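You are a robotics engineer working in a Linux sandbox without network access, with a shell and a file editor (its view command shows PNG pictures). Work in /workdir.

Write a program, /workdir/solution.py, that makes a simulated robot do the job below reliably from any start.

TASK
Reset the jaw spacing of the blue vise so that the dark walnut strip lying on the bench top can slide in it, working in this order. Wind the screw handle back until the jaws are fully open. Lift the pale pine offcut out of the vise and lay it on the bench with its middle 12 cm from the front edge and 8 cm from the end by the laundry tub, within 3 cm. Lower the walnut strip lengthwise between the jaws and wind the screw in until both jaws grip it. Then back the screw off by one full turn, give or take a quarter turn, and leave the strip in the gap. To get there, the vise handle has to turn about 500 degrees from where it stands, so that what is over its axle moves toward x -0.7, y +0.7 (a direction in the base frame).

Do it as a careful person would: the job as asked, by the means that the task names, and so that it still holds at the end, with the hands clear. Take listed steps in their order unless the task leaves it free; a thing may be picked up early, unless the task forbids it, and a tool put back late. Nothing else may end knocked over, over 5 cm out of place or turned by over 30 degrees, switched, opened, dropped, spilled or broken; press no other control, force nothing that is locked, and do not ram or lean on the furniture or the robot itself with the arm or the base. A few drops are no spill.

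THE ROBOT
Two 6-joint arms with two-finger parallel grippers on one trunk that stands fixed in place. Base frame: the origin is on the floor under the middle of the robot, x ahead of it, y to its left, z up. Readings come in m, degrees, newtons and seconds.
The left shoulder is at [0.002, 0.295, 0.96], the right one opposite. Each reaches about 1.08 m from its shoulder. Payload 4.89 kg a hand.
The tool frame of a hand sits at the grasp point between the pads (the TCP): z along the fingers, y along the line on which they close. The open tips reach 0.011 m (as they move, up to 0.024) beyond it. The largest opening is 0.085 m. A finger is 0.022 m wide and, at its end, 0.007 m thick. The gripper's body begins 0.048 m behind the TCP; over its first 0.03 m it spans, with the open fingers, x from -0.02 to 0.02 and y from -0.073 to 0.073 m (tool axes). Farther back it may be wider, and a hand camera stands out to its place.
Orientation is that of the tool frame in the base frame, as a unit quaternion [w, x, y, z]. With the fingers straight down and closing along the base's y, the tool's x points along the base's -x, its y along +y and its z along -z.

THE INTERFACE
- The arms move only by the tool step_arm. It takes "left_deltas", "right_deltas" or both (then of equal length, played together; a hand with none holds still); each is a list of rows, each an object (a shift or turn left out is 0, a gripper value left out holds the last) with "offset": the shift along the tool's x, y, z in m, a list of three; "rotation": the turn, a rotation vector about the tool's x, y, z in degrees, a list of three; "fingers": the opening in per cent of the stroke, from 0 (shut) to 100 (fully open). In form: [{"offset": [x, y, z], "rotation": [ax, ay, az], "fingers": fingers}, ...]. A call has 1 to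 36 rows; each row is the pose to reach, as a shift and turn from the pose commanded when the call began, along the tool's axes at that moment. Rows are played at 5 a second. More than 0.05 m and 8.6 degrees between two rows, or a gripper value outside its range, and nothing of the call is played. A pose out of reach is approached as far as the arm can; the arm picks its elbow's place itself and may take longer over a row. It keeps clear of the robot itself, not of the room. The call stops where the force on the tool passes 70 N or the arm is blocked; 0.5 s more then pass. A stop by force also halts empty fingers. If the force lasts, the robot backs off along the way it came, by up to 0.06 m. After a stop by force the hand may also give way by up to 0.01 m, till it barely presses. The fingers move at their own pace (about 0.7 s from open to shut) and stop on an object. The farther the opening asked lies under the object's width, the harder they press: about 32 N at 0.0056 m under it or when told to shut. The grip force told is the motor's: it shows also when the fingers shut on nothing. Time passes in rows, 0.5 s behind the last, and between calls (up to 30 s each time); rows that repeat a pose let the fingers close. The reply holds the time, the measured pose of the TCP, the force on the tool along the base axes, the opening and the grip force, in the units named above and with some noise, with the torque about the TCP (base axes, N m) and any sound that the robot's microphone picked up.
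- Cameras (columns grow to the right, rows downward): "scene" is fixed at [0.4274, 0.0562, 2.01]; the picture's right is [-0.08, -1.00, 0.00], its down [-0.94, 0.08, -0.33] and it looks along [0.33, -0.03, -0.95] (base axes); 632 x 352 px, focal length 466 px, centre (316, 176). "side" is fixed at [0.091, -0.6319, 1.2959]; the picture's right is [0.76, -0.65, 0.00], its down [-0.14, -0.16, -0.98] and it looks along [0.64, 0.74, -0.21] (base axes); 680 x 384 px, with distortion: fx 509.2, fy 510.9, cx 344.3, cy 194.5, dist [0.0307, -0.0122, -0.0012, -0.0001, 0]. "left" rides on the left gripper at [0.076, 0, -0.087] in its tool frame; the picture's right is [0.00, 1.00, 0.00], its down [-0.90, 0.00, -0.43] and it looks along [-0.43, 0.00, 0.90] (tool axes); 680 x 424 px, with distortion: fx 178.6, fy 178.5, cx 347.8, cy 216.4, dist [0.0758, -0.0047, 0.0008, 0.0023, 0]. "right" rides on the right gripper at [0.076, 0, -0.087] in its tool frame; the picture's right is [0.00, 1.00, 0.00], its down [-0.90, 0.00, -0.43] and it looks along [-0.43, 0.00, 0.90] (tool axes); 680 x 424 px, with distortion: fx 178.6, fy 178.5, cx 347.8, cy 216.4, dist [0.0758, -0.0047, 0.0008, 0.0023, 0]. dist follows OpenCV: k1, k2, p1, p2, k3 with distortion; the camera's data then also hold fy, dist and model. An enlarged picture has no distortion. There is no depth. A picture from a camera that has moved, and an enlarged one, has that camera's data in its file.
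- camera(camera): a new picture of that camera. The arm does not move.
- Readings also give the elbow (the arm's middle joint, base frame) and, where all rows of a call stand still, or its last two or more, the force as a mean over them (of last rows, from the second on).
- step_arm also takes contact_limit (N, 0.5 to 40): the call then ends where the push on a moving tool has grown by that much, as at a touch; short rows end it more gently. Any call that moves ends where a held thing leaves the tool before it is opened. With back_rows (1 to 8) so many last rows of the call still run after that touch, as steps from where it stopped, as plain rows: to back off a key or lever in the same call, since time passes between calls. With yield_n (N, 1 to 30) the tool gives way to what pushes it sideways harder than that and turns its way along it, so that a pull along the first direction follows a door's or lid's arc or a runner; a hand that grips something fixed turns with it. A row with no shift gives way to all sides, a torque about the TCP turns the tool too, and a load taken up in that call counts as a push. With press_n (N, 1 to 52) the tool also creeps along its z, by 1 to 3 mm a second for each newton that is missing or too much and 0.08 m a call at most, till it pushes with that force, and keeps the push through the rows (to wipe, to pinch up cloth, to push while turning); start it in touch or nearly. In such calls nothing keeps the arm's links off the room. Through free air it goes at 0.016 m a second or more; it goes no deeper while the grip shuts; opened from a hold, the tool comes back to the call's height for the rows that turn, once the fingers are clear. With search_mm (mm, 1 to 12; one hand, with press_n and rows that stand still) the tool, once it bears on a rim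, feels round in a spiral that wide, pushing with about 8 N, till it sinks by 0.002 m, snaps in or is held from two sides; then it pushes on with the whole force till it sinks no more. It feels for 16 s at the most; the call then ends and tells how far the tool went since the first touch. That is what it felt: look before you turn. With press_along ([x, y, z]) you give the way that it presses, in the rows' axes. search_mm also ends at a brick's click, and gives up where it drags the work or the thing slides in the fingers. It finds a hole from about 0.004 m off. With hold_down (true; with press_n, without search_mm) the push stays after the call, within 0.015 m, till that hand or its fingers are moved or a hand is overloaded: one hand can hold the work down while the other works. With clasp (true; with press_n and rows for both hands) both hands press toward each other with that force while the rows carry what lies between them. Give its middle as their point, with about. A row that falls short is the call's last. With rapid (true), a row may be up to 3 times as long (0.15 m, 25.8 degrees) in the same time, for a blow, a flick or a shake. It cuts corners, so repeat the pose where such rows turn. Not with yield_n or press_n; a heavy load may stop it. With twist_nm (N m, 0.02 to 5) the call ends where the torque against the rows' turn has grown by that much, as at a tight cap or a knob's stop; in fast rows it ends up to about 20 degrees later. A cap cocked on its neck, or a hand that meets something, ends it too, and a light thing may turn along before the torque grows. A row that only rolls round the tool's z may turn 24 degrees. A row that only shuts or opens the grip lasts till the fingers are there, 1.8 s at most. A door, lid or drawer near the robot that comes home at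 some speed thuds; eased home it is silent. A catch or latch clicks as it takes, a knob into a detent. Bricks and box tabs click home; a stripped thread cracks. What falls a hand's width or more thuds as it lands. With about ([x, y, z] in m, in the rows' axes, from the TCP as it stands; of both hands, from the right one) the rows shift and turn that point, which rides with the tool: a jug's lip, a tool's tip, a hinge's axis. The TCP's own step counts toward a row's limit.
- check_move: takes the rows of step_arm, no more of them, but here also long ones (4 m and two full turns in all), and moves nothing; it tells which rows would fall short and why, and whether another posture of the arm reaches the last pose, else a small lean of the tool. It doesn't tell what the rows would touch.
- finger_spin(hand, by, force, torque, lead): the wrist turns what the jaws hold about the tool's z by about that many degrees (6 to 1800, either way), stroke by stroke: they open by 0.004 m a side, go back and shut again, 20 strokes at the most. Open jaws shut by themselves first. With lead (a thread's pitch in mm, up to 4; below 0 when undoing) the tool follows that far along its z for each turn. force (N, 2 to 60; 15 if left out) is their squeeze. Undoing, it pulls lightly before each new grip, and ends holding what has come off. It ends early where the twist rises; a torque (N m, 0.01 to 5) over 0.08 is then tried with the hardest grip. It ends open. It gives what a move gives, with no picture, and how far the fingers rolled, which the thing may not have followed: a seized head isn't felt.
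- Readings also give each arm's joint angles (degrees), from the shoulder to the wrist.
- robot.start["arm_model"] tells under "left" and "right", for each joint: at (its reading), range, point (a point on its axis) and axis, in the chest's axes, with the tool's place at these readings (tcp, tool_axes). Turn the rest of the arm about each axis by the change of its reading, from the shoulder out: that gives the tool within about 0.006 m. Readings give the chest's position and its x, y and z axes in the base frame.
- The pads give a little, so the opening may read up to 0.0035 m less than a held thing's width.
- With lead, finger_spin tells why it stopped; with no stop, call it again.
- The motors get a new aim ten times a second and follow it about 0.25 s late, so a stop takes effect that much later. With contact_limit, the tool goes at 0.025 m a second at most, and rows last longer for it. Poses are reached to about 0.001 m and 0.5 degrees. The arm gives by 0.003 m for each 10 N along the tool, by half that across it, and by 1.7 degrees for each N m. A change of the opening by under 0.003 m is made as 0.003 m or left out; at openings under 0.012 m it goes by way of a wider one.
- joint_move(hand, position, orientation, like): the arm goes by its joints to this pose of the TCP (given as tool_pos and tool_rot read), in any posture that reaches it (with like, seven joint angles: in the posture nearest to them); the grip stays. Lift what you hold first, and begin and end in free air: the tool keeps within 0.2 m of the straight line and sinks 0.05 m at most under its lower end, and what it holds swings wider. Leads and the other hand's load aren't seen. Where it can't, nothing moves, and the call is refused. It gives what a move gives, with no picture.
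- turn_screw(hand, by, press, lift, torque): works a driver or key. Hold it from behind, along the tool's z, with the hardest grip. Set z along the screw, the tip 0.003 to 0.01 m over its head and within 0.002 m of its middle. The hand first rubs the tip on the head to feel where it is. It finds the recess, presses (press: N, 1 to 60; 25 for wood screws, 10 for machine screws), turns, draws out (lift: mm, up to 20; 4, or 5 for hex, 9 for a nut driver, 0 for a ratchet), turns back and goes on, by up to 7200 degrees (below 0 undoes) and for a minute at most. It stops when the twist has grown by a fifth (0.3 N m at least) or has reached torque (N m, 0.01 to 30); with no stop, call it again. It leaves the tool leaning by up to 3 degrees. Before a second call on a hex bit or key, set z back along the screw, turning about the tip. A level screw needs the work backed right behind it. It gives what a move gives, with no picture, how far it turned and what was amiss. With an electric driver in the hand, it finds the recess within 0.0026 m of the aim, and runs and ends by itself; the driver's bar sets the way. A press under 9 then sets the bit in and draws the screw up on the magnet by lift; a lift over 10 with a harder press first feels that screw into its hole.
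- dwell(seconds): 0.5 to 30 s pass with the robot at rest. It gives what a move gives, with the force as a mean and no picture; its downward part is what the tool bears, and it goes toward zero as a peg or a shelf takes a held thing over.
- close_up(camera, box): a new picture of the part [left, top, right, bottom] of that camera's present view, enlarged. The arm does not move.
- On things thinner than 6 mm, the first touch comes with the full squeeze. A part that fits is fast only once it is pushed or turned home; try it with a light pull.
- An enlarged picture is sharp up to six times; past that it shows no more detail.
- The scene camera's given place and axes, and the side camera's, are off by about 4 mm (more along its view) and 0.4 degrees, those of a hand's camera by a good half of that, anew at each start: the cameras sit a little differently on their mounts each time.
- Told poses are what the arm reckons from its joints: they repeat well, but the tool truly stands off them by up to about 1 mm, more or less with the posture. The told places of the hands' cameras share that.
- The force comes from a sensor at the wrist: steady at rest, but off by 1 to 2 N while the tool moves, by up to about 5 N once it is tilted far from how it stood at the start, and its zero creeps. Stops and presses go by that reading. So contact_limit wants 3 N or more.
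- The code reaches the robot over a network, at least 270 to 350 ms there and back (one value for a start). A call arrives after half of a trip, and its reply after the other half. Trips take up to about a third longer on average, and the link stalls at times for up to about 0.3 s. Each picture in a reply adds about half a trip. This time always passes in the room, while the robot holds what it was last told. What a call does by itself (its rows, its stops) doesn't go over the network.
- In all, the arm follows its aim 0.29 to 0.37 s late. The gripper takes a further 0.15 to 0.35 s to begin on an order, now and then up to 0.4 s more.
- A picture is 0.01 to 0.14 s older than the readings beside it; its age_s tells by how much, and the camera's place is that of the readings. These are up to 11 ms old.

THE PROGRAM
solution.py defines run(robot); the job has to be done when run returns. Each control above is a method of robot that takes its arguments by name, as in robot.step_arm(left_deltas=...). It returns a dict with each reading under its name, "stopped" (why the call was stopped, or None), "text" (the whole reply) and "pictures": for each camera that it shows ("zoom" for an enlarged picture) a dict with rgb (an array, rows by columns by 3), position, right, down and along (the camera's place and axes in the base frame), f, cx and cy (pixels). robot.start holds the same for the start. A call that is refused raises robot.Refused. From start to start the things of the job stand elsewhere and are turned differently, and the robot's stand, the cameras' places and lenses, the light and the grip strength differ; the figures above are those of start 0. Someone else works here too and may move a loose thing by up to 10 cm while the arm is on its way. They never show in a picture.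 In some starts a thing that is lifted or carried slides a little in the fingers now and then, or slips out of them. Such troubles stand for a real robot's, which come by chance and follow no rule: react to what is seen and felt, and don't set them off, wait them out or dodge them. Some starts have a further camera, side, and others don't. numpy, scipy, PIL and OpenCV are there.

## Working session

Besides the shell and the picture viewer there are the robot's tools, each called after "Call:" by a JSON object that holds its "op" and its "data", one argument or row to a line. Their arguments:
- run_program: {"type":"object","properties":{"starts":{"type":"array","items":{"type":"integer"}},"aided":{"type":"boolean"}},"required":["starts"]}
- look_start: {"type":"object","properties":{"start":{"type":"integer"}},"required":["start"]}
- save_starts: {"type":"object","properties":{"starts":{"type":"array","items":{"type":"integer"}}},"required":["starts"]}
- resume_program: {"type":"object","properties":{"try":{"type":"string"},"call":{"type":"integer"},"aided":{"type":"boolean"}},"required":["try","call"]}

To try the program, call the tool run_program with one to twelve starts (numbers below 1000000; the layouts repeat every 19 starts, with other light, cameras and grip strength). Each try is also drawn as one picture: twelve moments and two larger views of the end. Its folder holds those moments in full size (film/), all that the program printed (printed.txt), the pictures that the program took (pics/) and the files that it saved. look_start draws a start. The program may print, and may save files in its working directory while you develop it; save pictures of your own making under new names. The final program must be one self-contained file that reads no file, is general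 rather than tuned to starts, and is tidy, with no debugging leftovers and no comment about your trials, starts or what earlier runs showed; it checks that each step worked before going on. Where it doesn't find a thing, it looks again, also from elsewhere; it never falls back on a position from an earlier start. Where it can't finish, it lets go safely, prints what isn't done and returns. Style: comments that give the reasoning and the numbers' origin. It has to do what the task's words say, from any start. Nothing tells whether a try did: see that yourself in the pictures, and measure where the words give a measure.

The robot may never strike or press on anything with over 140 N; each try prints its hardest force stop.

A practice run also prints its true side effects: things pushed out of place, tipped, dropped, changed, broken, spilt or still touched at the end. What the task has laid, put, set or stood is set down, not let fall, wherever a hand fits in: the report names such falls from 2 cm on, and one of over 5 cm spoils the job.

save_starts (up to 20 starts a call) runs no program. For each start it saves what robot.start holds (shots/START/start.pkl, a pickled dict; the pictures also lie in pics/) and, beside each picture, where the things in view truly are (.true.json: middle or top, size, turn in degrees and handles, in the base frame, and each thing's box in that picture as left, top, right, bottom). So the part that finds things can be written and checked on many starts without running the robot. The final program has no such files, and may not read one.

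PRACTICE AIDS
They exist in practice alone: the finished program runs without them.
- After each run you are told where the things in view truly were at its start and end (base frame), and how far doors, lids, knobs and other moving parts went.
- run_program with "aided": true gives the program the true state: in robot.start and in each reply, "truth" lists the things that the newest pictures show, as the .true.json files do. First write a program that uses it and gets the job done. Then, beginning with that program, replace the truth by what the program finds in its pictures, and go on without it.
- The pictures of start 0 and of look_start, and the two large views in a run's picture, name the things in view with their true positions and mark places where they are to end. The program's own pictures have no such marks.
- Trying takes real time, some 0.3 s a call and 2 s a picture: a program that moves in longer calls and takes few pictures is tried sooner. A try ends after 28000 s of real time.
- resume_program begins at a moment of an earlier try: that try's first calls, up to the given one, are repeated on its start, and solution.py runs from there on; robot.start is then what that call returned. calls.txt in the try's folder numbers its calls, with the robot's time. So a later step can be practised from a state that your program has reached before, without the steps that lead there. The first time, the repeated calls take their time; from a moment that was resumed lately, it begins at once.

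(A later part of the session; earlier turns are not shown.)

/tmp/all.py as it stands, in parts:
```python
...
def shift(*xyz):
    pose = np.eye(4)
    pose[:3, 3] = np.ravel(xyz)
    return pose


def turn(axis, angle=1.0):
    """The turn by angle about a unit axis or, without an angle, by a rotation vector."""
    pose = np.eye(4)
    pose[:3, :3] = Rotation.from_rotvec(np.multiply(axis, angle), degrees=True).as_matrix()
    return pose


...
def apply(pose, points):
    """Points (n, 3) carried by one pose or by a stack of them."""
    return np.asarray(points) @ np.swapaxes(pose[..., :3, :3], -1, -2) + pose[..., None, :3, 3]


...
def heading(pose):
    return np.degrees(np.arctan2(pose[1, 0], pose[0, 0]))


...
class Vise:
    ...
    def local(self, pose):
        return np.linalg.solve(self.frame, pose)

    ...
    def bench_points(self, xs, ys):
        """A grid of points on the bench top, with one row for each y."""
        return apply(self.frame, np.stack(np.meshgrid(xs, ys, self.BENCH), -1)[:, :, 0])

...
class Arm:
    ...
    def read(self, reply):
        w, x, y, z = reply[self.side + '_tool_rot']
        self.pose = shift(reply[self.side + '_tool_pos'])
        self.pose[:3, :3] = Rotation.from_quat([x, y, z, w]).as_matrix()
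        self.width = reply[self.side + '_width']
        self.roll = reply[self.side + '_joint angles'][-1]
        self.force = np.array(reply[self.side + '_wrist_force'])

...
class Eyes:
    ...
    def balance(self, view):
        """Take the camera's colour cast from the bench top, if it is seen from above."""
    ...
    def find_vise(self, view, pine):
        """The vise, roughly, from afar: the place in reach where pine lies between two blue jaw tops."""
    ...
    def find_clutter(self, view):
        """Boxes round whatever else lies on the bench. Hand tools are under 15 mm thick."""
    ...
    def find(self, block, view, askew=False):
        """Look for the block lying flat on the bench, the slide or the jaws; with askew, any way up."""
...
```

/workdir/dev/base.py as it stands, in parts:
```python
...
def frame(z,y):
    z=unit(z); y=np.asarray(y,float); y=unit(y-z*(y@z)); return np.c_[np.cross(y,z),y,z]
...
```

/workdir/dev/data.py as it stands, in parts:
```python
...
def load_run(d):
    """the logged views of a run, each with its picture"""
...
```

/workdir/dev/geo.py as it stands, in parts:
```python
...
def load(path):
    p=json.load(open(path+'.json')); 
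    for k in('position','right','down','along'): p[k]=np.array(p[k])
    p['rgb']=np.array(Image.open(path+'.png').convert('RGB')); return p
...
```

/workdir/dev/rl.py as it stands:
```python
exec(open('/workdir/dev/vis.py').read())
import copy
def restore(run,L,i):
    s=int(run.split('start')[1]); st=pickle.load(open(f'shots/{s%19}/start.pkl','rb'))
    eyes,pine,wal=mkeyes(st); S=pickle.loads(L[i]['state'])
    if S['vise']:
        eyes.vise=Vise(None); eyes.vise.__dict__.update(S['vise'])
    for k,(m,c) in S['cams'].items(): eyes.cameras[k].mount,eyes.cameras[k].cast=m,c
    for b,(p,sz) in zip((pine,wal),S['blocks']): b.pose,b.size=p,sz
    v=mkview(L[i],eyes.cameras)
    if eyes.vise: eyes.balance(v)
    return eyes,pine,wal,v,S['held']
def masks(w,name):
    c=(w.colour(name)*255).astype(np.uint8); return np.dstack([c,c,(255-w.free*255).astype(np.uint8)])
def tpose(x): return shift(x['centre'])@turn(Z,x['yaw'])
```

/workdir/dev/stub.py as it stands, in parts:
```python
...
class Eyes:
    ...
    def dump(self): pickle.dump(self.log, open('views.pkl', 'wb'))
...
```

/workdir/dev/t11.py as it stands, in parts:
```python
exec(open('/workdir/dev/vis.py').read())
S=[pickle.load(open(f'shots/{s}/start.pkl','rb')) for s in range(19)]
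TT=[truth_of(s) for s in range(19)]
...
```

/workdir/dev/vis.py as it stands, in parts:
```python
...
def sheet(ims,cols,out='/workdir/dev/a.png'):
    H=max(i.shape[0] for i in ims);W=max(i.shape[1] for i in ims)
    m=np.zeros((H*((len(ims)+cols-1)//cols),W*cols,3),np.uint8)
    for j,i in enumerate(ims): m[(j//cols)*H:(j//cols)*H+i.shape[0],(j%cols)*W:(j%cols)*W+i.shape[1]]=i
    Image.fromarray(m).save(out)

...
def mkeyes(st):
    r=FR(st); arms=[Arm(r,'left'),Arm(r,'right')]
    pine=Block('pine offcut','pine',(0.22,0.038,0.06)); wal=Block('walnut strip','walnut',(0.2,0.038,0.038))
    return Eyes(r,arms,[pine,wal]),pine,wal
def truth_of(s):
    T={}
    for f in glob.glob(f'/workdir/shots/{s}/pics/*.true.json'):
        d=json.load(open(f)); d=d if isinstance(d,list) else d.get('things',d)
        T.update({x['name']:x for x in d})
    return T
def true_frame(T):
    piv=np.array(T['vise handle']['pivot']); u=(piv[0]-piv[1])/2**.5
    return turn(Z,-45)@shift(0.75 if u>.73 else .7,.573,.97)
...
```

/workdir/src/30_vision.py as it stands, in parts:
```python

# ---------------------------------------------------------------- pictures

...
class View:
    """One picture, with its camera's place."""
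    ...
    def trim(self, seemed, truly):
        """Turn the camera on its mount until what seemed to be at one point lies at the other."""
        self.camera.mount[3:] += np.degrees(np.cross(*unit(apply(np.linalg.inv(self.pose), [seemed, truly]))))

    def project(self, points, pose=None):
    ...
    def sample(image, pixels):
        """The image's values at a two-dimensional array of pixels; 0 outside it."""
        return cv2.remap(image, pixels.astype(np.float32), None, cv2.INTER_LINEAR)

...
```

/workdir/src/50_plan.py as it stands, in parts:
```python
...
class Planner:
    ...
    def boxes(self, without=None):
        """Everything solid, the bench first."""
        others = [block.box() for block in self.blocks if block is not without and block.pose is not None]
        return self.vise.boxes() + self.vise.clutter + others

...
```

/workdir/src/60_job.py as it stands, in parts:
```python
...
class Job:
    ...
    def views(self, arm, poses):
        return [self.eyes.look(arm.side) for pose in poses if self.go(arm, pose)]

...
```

View /workdir/runs/023_start4/film.png

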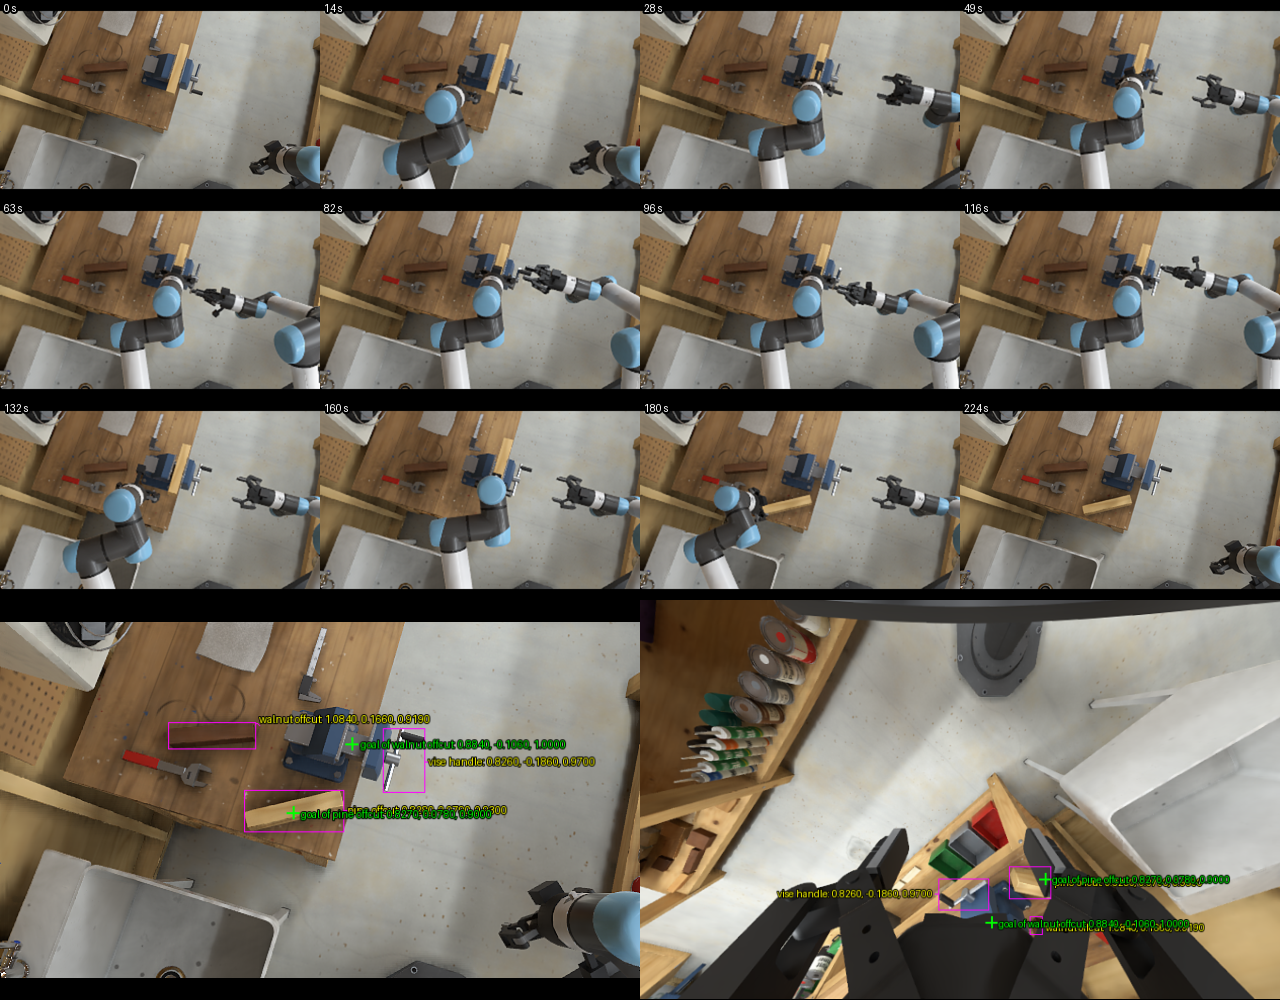

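```bash
cd /workdir; cat dev/vis.py; cat > dev/t19.py <<'EOF'
exec(open('/workdir/dev/rl.py').read())
import sys
exec(''.join(open('/workdir/src/'+f).read() for f in('40_crank.py','50_plan.py')))
run=sys.argv[1]; L=load_run(run); i=int(sys.argv[2])
eyes,pine,wal,v,held=restore(run,L,i)
vise=eyes.vise
for p,h in vise.clutter: l=vise.local(p); print('clutter',l[:3,3].round(3),round(heading(l)),h.round(3))
S=260/0.3
img=np.full((700,700,3),255,np.uint8)
def px(P): P=apply(np.linalg.inv(vise.frame),P); return np.c_[(P[:,0]+0.45)*1000,(0.6-P[:,1])*1000].astype(np.int32)
def box(p,h,c): cv2.polylines(img,[px(apply(p,np.array([(-1,-1,0),(1,-1,0),(1,1,0),(-1,1,0)])*h))],True,c,1)
for b in vise.boxes(): box(*b,(200,0,0))
for b in vise.clutter: box(*b,(0,0,255))
box(*pine.box(),(0,180,180)); box(*wal.box(),(0,60,120))
arm=eyes.arms['left']
for r in(0.9,0.95,1.0,1.05,1.1): cv2.circle(img,tuple(px(arm.base[None])[0].tolist()),int(r*1000),(0,160,0))
cv2.imwrite('dev/a.png',img)
EOF
python dev/t19.py 023_start4 14
```

```text
import sys; sys.path.insert(0,'/workdir/dev'); from data import *
import time
np.set_printoptions(precision=4,suppress=True,linewidth=200)
def src(*names): return ''.join(open('/workdir/src/'+f).read() for f in names)
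exec(src('10_things.py','20_arm.py','30_vision.py','35_eyes.py'))
class FA:
    def __init__(s,pose,width): s.pose,s.width=pose,width
def mkview(v,cams):
    n=v['camera']; k={'left':0,'right':1}.get(n)
    return View(v['pic'],cams[n],None if k is None else FA(v['poses'][k],v['widths'][k]))
def newcams(): return dict(left=Camera(0.0025,0.25),right=Camera(0.0025,0.25),scene=Camera(0.0045,0.4),side=Camera(0.0045,0.4))
def sheet(ims,cols,out='/workdir/dev/a.png'):
    H=max(i.shape[0] for i in ims);W=max(i.shape[1] for i in ims)
    m=np.zeros((H*((len(ims)+cols-1)//cols),W*cols,3),np.uint8)
    for j,i in enumerate(ims): m[(j//cols)*H:(j//cols)*H+i.shape[0],(j%cols)*W:(j%cols)*W+i.shape[1]]=i
    Image.fromarray(m).save(out)

class FR:
    def __init__(s,start): s.start=start
def mkeyes(st):
    r=FR(st); arms=[Arm(r,'left'),Arm(r,'right')]
    pine=Block('pine offcut','pine',(0.22,0.038,0.06)); wal=Block('walnut strip','walnut',(0.2,0.038,0.038))
    return Eyes(r,arms,[pine,wal]),pine,wal
def truth_of(s):
    T={}
    for f in glob.glob(f'/workdir/shots/{s}/pics/*.true.json'):
        d=json.load(open(f)); d=d if isinstance(d,list) else d.get('things',d)
        T.update({x['name']:x for x in d})
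    return T
def true_frame(T):
    piv=np.array(T['vise handle']['pivot']); u=(piv[0]-piv[1])/2**.5
    return turn(Z,-45)@shift(0.75 if u>.73 else .7,.573,.97)
def err(a,b):
    o,r=between(a,b); return '[%5.1f %5.1f %5.1f] [%5.1f %5.1f %5.1f]'%(*(o*1e3),*r)
def berr(x,pose):
    t=shift(x['centre'])@turn(Z,x['yaw'])
    if t[:3,0]@pose[:3,0]<0: t=t@turn(Z,180)
    return err(t,pose)
def draw(view,parts,col=(0,255,0),im=None):
    im=view.rgb.astype(np.uint8).copy() if im is None else im
    for p,s in parts:
        for a in view.project(apply(p,s.edge)): cv2.circle(im,tuple(np.round(a).astype(int).tolist()),0,col,-1)
    return imTraceback (most recent call last):
  File "/workdir/dev/t19.py", line 4, in <module>
    run=sys.argv[1]; L=load_run(run); i=int(sys.argv[2])
                       ~~~~~~~~^^^^^
  File "/workdir/dev/data.py", line 5, in load_run
    log=pickle.load(open(d+'/views.pkl','rb')); files={}
                    ~~~~^^^^^^^^^^^^^^^^^^^^^
FileNotFoundError: [Errno 2] No such file or directory: '023_start4/views.pkl'
```

```bash
cd /workdir; python dev/t19.py runs/023_start4 14; ls runs | tail -40 | tr '\n' ' '
```

```text
clutter [-0.143  0.372 -0.07 ] 90 [0.076 0.03  0.015]
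clutter [ 0.179  0.346 -0.07 ] 90 [0.086 0.04  0.015]
clutter [ 0.163  0.124 -0.07 ] 90 [0.032 0.056 0.015]
002_start0 003_start0 004_start0 005_start0 006_start0 007_start0 008_start0 009_start0 010_start0 011_start0 012_start4 013_start1 014_start1 015_start1 015_start2 015_start4 018_start0 019_start0 019_start14 019_start3 020_start14 020_start5 020_start6 020_start7 020_start8 020_start9 021_start7 022_start10 022_start11 022_start12 022_start13 022_start15 022_start7 023_start1 023_start10 023_start16 023_start17 023_start18 023_start2 023_start4 
```

View /workdir/dev/a.png

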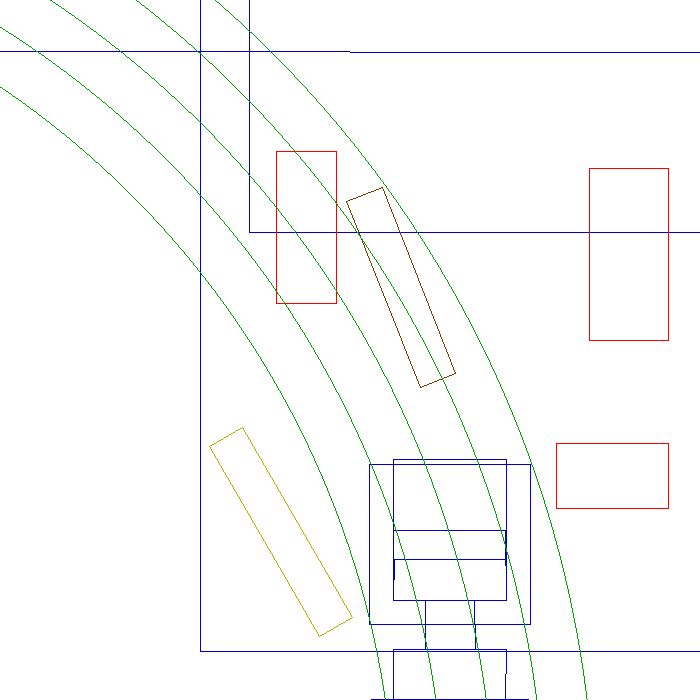

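```bash
cd /workdir; cat > dev/mkclutter.py <<'EOF'
exec(open('/workdir/dev/vis.py').read())
out={}
for s in range(57):
    st=pickle.load(open(f'shots/{s}/start.pkl','rb')); T=truth_of(s)
    eyes,pine,wal=mkeyes(st); v=View(st['pictures']['scene'],eyes.cameras['scene'])
    eyes.find_vise(v,pine); vise=eyes.vise; seemed=vise.frame[:3,3]
    vise.frame=true_frame(T); v.trim(seemed,vise.frame[:3,3]); vise.gap=0.0401; vise.angle=-140
    vise.front=-0.053; vise.end=0.45-(turn(Z,45)@vise.frame)[0,3]
    pine.pose=shift(T['pine offcut']['centre'])@turn(Z,-45)
    eyes.measure_vise
    eyes.balance(v); wal.pose=None; ok=eyes.find(wal,v)
    eyes.find_clutter(v); out[s]=vise.clutter
    print(s,s%19,ok,[(tuple(vise.local(p)[:2,3].round(2).tolist()),tuple(h[:2].round(3).tolist())) for p,h in vise.clutter],flush=True)
pickle.dump(out,open('dev/clutter.pkl','wb'))
EOF
python dev/mkclutter.py | sort -k2,2n -k1,1n | cut -c1-220; grep -h "find walnut" runs/02[0-3]*/printed.txt | wc -l
```

```text
0 0 True [((-0.19, 0.42), (0.032, 0.03)), ((0.18, 0.35), (0.088, 0.044)), ((0.16, 0.14), (0.059, 0.025))]
19 0 True [((-0.19, 0.42), (0.03, 0.028)), ((0.18, 0.35), (0.086, 0.044)), ((0.16, 0.14), (0.06, 0.03))]
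38 0 True [((-0.19, 0.42), (0.028, 0.03)), ((0.18, 0.35), (0.086, 0.042)), ((0.16, 0.13), (0.061, 0.031))]
1 1 True [((-0.07, 0.38), (0.022, 0.006)), ((-0.19, 0.4), (0.052, 0.03)), ((0.18, 0.35), (0.086, 0.042)), ((0.16, 0.14), (0.062, 0.03))]
20 1 True [((-0.07, 0.39), (0.035, 0.017)), ((-0.19, 0.4), (0.05, 0.032)), ((0.18, 0.35), (0.084, 0.044)), ((0.16, 0.14), (0.063, 0.031))]
39 1 True [((-0.07, 0.39), (0.013, 0.01)), ((-0.2, 0.4), (0.052, 0.03)), ((0.18, 0.35), (0.086, 0.044)), ((0.16, 0.13), (0.032, 0.058))]
2 2 True [((-0.12, 0.37), (0.078, 0.03)), ((0.18, 0.35), (0.044, 0.089)), ((0.16, 0.14), (0.059, 0.023))]
21 2 True [((-0.12, 0.37), (0.078, 0.03)), ((0.18, 0.35), (0.086, 0.042)), ((0.17, 0.13), (0.026, 0.056))]
40 2 True [((-0.12, 0.38), (0.076, 0.032)), ((0.18, 0.35), (0.088, 0.042)), ((0.16, 0.14), (0.021, 0.058))]
3 3 True [((-0.19, 0.44), (0.012, 0.028)), ((0.18, 0.35), (0.09, 0.042)), ((0.16, 0.14), (0.022, 0.06))]
22 3 True [((-0.19, 0.43), (0.018, 0.028)), ((0.18, 0.35), (0.088, 0.044)), ((0.16, 0.14), (0.062, 0.03))]
41 3 True [((-0.19, 0.44), (0.016, 0.028)), ((0.18, 0.35), (0.043, 0.085)), ((0.16, 0.13), (0.06, 0.031))]
4 4 True [((-0.14, 0.37), (0.078, 0.03)), ((0.18, 0.35), (0.084, 0.042)), ((0.16, 0.14), (0.061, 0.03))]
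23 4 True [((-0.15, 0.37), (0.078, 0.032)), ((0.18, 0.35), (0.088, 0.044)), ((0.16, 0.14), (0.058, 0.026))]
42 4 True [((-0.14, 0.37), (0.078, 0.03)), ((0.18, 0.35), (0.086, 0.042)), ((0.16, 0.14), (0.061, 0.03))]
5 5 True [((-0.19, 0.4), (0.05, 0.032)), ((0.18, 0.34), (0.086, 0.042)), ((0.16, 0.13), (0.061, 0.031))]
24 5 True [((-0.19, 0.4), (0.048, 0.03)), ((0.18, 0.35), (0.086, 0.042)), ((0.16, 0.14), (0.061, 0.03))]
43 5 True [((-0.19, 0.4), (0.046, 0.03)), ((0.18, 0.33), (0.07, 0.042)), ((0.16, 0.14), (0.059, 0.029))]
6 6 True [((-0.19, 0.44), (0.014, 0.028)), ((-0.1, 0.33), (0.06, 0.01)), ((0.18, 0.35), (0.086, 0.042)), ((0.17, 0.14), (0.024, 0.056))]
25 6 True [((-0.19, 0.44), (0.014, 0.028)), ((-0.09, 0.33), (0.051, 0.009)), ((0.18, 0.35), (0.086, 0.042)), ((0.17, 0.14), (0.022, 0.056))]
44 6 True [((-0.19, 0.44), (0.014, 0.028)), ((-0.08, 0.34), (0.044, 0.012)), ((0.18, 0.35), (0.086, 0.042)), ((0.16, 0.14), (0.063, 0.03))]
7 7 True [((-0.19, 0.41), (0.044, 0.03)), ((0.18, 0.35), (0.086, 0.04)), ((0.16, 0.14), (0.06, 0.031))]
26 7 True [((-0.19, 0.4), (0.046, 0.032)), ((0.18, 0.35), (0.088, 0.044)), ((0.17, 0.14), (0.02, 0.056))]
45 7 True [((-0.19, 0.4), (0.046, 0.03)), ((0.18, 0.35), (0.086, 0.042)), ((0.16, 0.13), (0.024, 0.058))]
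8 8 True [((-0.19, 0.43), (0.026, 0.03)), ((0.18, 0.34), (0.082, 0.042)), ((0.16, 0.14), (0.062, 0.031))]
27 8 True [((-0.19, 0.43), (0.024, 0.03)), ((0.18, 0.36), (0.088, 0.042)), ((0.17, 0.14), (0.02, 0.056))]
46 8 True [((-0.19, 0.42), (0.026, 0.028)), ((0.18, 0.35), (0.088, 0.042)), ((0.16, 0.14), (0.058, 0.029))]
9 9 True [((-0.19, 0.42), (0.028, 0.028)), ((0.18, 0.35), (0.086, 0.044)), ((0.16, 0.14), (0.059, 0.029))]
28 9 True [((-0.19, 0.42), (0.03, 0.03)), ((0.18, 0.35), (0.086, 0.042)), ((0.16, 0.14), (0.062, 0.03))]
47 9 True [((-0.19, 0.42), (0.028, 0.03)), ((0.18, 0.34), (0.076, 0.042)), ((0.17, 0.12), (0.034, 0.056))]
10 10 True [((-0.2, 0.4), (0.048, 0.03)), ((0.18, 0.33), (0.07, 0.042)), ((0.16, 0.14), (0.061, 0.03))]
29 10 True [((-0.07, 0.42), (0.036, 0.008)), ((-0.19, 0.4), (0.046, 0.032)), ((0.18, 0.35), (0.086, 0.044)), ((0.16, 0.14), (0.062, 0.031))]
48 10 True [((-0.07, 0.4), (0.035, 0.008)), ((-0.19, 0.4), (0.048, 0.03)), ((0.18, 0.35), (0.086, 0.042)), ((0.16, 0.13), (0.06, 0.031))]
11 11 True [((-0.19, 0.42), (0.032, 0.036)), ((-0.07, 0.38), (0.004, 0.026)), ((0.18, 0.35), (0.086, 0.042)), ((0.16, 0.13), (0.061, 0.031))]
30 11 True [((-0.19, 0.42), (0.036, 0.032)), ((0.18, 0.35), (0.086, 0.042)), ((0.16, 0.14), (0.022, 0.058))]
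49 11 True [((-0.19, 0.42), (0.034, 0.03)), ((0.18, 0.35), (0.086, 0.042)), ((0.16, 0.14), (0.058, 0.023))]
12 12 True [((-0.19, 0.43), (0.022, 0.03)), ((0.18, 0.34), (0.074, 0.042)), ((0.16, 0.14), (0.06, 0.031))]
31 12 True [((-0.19, 0.43), (0.02, 0.03)), ((-0.1, 0.38), (0.018, 0.022)), ((0.18, 0.35), (0.086, 0.042)), ((0.16, 0.14), (0.06, 0.029))]
50 12 True [((-0.19, 0.43), (0.02, 0.03)), ((-0.11, 0.39), (0.02, 0.011)), ((0.18, 0.35), (0.088, 0.042)), ((0.16, 0.14), (0.061, 0.03))]
13 13 True [((-0.19, 0.4), (0.05, 0.03)), ((0.18, 0.35), (0.086, 0.04)), ((0.16, 0.13), (0.06, 0.031))]
32 13 True [((-0.19, 0.4), (0.05, 0.032)), ((0.18, 0.35), (0.086, 0.042)), ((0.16, 0.14), (0.062, 0.031))]
51 13 True [((-0.19, 0.4), (0.052, 0.03)), ((0.18, 0.35), (0.084, 0.044)), ((0.16, 0.13), (0.028, 0.058))]
14 14 True [((-0.19, 0.42), (0.028, 0.032)), ((0.18, 0.35), (0.088, 0.04)), ((0.17, 0.14), (0.02, 0.054)), ((-0.26, 0.08), (0.054, 0.012))]
33 14 True [((-0.2, 0.42), (0.032, 0.028)), ((0.18, 0.35), (0.086, 0.044)), ((0.16, 0.14), (0.059, 0.031)), ((-0.29, 0.03), (0.044, 0.004))]
52 14 True [((-0.19, 0.42), (0.03, 0.03)), ((0.18, 0.35), (0.086, 0.042)), ((0.16, 0.13), (0.059, 0.031)), ((-0.29, 0.12), (0.126, 0.006))]
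15 15 True [((-0.19, 0.42), (0.028, 0.03)), ((0.18, 0.35), (0.086, 0.044)), ((0.17, 0.13), (0.024, 0.054))]
34 15 True [((-0.19, 0.42), (0.03, 0.03)), ((0.18, 0.35), (0.086, 0.044)), ((0.16, 0.14), (0.061, 0.03))]
53 15 True [((-0.19, 0.42), (0.028, 0.03)), ((0.18, 0.35), (0.088, 0.042)), ((0.17, 0.14), (0.059, 0.027))]
16 16 True [((-0.14, 0.37), (0.078, 0.03)), ((0.18, 0.35), (0.088, 0.042)), ((0.17, 0.14), (0.056, 0.029))]
35 16 True [((-0.14, 0.37), (0.078, 0.032)), ((0.18, 0.35), (0.086, 0.042)), ((0.17, 0.13), (0.026, 0.056))]
54 16 True [((-0.15, 0.37), (0.08, 0.032)), ((0.18, 0.35), (0.043, 0.089)), ((0.16, 0.14), (0.059, 0.025))]
17 17 True [((-0.19, 0.42), (0.028, 0.03)), ((0.18, 0.34), (0.088, 0.042)), ((0.17, 0.13), (0.058, 0.03))]
36 17 True [((-0.2, 0.42), (0.026, 0.03)), ((-0.11, 0.34), (0.065, 0.013)), ((-0.17, 0.3), (0.015, 0.007)), ((0.18, 0.35), (0.086, 0.044)), ((0.16, 0.14), (0.062, 0.031))]
55 17 True [((-0.19, 0.43), (0.026, 0.03)), ((-0.12, 0.33), (0.079, 0.01)), ((0.18, 0.35), (0.088, 0.042)), ((0.16, 0.13), (0.03, 0.058))]
18 18 True [((-0.19, 0.4), (0.05, 0.032)), ((0.18, 0.31), (0.048, 0.042)), ((0.16, 0.14), (0.06, 0.031))]
37 18 True [((-0.19, 0.4), (0.052, 0.03)), ((0.18, 0.35), (0.084, 0.044)), ((0.16, 0.12), (0.032, 0.058))]
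56 18 True [((-0.19, 0.4), (0.05, 0.028)), ((0.18, 0.35), (0.088, 0.044)), ((0.16, 0.14), (0.058, 0.026))]
177
```

```bash
cd /workdir; cat > dev/t20.py <<'EOF'
# true jumps of the blocks between consecutive looks
import pickle,glob,numpy as np
for d in sorted(glob.glob('runs/0[12]*')):
    try: L=pickle.load(open(d+'/views.pkl','rb'))
    except Exception: continue
    last={}
    for i,v in enumerate(L):
        for x in v.get('truth') or []:
            if 'offcut' in x['name']:
                c=np.array(x['centre']); p=last.get(x['name'])
                if p and np.linalg.norm(c-p[0])>0.008 and abs(c[2]-p[0][2])<0.003 and c[2]<0.94:
                    uv=lambda c:np.round([(c[0]-c[1])*.7071,(c[0]+c[1])*.7071],3)
                    print(d,i,v.get('tag'),x['name'],uv(p[0]),round((p[1]+45)%180),'->',uv(c),round((x['yaw']+45)%180),'%.3f'%np.linalg.norm(c-p[0]))
                last[x['name']]=(c,x['yaw'])
EOF
python dev/t20.py
```

```text
runs/014_start1 30 seat_walnut walnut offcut [0.618 0.88 ] 55 -> [0.622 0.788] 57 0.091
runs/014_start1 36 seat_walnut walnut offcut [0.622 0.788] 57 -> [0.596 0.8  ] 70 0.028
runs/015_start4 29 seat_walnut walnut offcut [0.649 0.884] 112 -> [0.594 0.877] 84 0.056
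runs/019_start0 17 seat_walnut walnut offcut [0.611 0.887] 104 -> [0.573 0.884] 87 0.038
runs/020_start5 18 seat_walnut walnut offcut [0.583 0.879] 96 -> [0.609 0.876] 85 0.026
runs/020_start7 27 seat_walnut pine offcut [0.529 0.642] 120 -> [0.54  0.717] 120 0.076
runs/022_start15 16 seat_walnut walnut offcut [0.622 0.85 ] 136 -> [0.604 0.826] 149 0.030
runs/023_start10 17 seat_walnut walnut offcut [0.625 0.904] 63 -> [0.606 0.892] 60 0.023
```

```bash
cd /workdir; cat > dev/t21.py <<'EOF'
exec(open('/workdir/dev/vis.py').read())
ims=[]
for s in map(int,sys.argv[1:]):
    st=pickle.load(open(f'shots/{s}/start.pkl','rb')); T=truth_of(s)
    eyes,pine,wal=mkeyes(st); v=View(st['pictures']['scene'],eyes.cameras['scene'])
    eyes.find_vise(v,pine); vise=eyes.vise; seemed=vise.frame[:3,3]
    vise.frame=true_frame(T); v.trim(seemed,vise.frame[:3,3]); vise.gap=0.0401; vise.angle=-140
    vise.front=-0.053; vise.end=0.45-(turn(Z,45)@vise.frame)[0,3]
    pine.pose=shift(T['pine offcut']['centre'])@turn(Z,-45)
    eyes.balance(v); wal.pose=None; ok=eyes.find(wal,v)
    eyes.find_clutter(v)
    pts=vise.bench_points(np.arange(-0.33,0.27,0.0015),np.arange(0.55,-0.08,-0.0015))
    im=v.sample(v.rgb,v.project(pts)).astype(np.uint8).copy()
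    def px(P): P=apply(np.linalg.inv(vise.frame),P); return np.c_[(P[:,0]+0.33)/0.0015,(0.55-P[:,1])/0.0015].astype(np.int32)
    def box(p,h,c): cv2.polylines(im,[px(apply(p,np.array([(-1,-1,0),(1,-1,0),(1,1,0),(-1,1,0)])*h))],True,c,1)
    for b in vise.clutter: box(*b,(0,255,255))
    box(*wal.box(),(0,255,0)); cv2.putText(im,str(s),(5,15),0,0.5,(255,255,0))
    ims.append(im)
sheet(ims,4)
EOF
python dev/t21.py 20 6 36 55 29 31 14 52
```

```text
(no output)
```

View /workdir/dev/a.png

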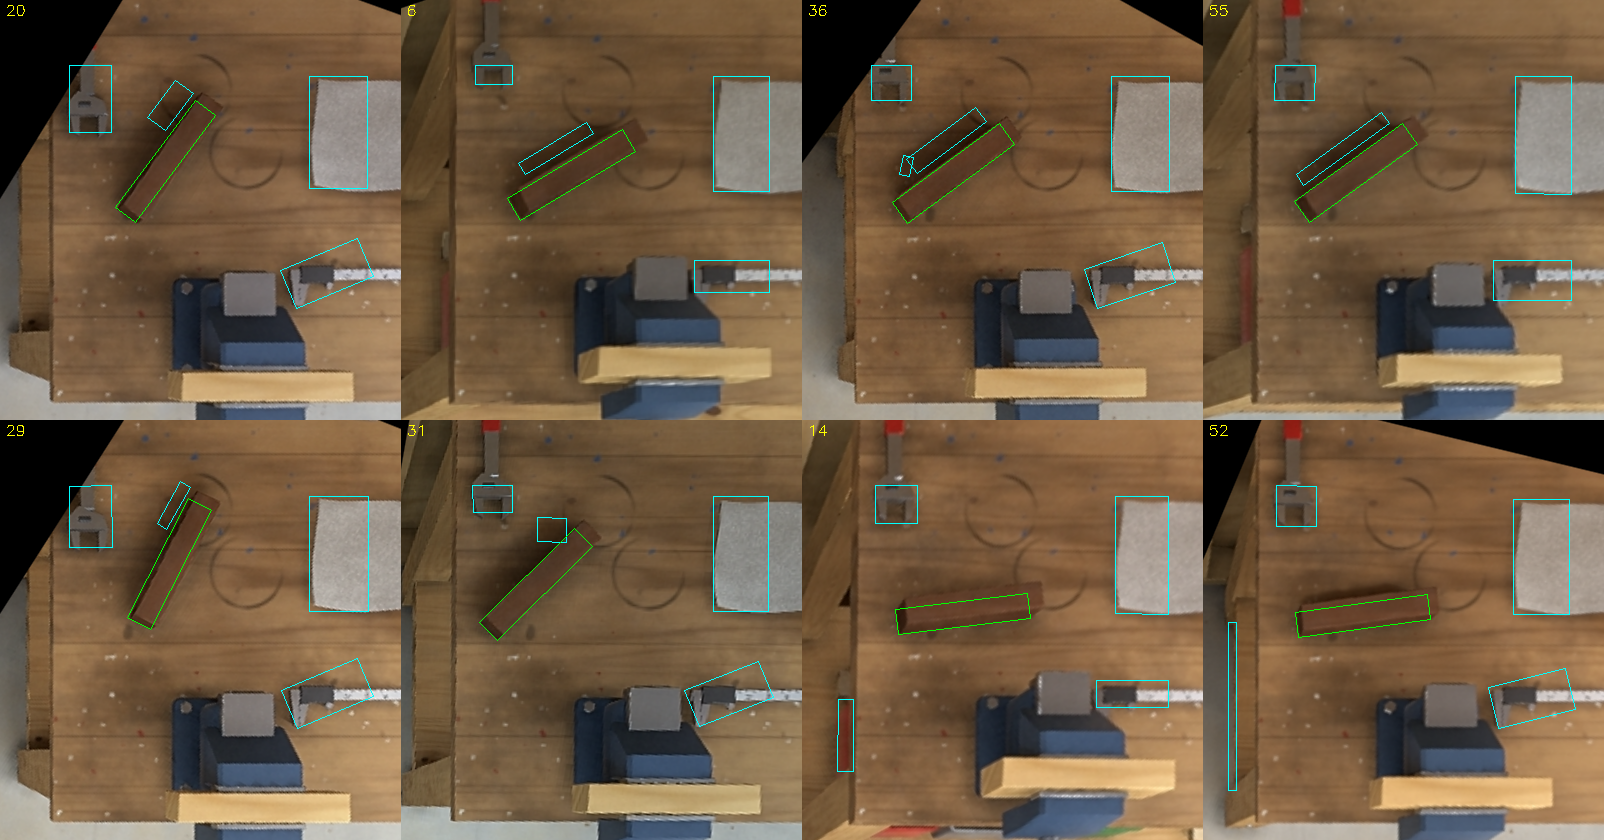

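```bash
cd /workdir; cat > dev/t22.py <<'EOF'
exec(open('/workdir/dev/vis.py').read())
ims=[]
for s in map(int,sys.argv[1:]):
    st=pickle.load(open(f'shots/{s}/start.pkl','rb')); T=truth_of(s)
    eyes,pine,wal=mkeyes(st); v=View(st['pictures']['scene'],eyes.cameras['scene'])
    eyes.find_vise(v,pine); vise=eyes.vise; seemed=vise.frame[:3,3]
    vise.frame=true_frame(T); v.trim(seemed,vise.frame[:3,3])
    pts=vise.bench_points(np.arange(-0.25,0.22,0.0015),np.arange(0.5,0.1,-0.0015))
    px=v.project(pts)
    t=v.sample(np.dstack([v.red,v.yellow]),px); m=np.median(t.reshape(-1,2),0)
    ratio=t@m/(m@m); perp=t@np.array([m[1],-m[0]])/np.linalg.norm(m)
    im=v.sample(v.rgb,px).astype(np.uint8).copy(); cv2.putText(im,str(s)+' %.2f %.2f'%tuple(m),(5,15),0,0.5,(255,255,0))
    lv=np.zeros_like(im); lv[ratio<0.8]=(0,0,255); lv[ratio<0.7]=(0,255,255); lv[ratio<0.6]=(0,255,0); lv[ratio<0.5]=(255,255,0); lv[ratio<0.4]=(255,0,0); lv[np.abs(perp)>0.13]=(255,255,255)
    ims+=[im,lv]
sheet(ims,6)
EOF
python dev/t22.py 20 6 36 55 29 31 11 1 4
```

```text
(no output)
```

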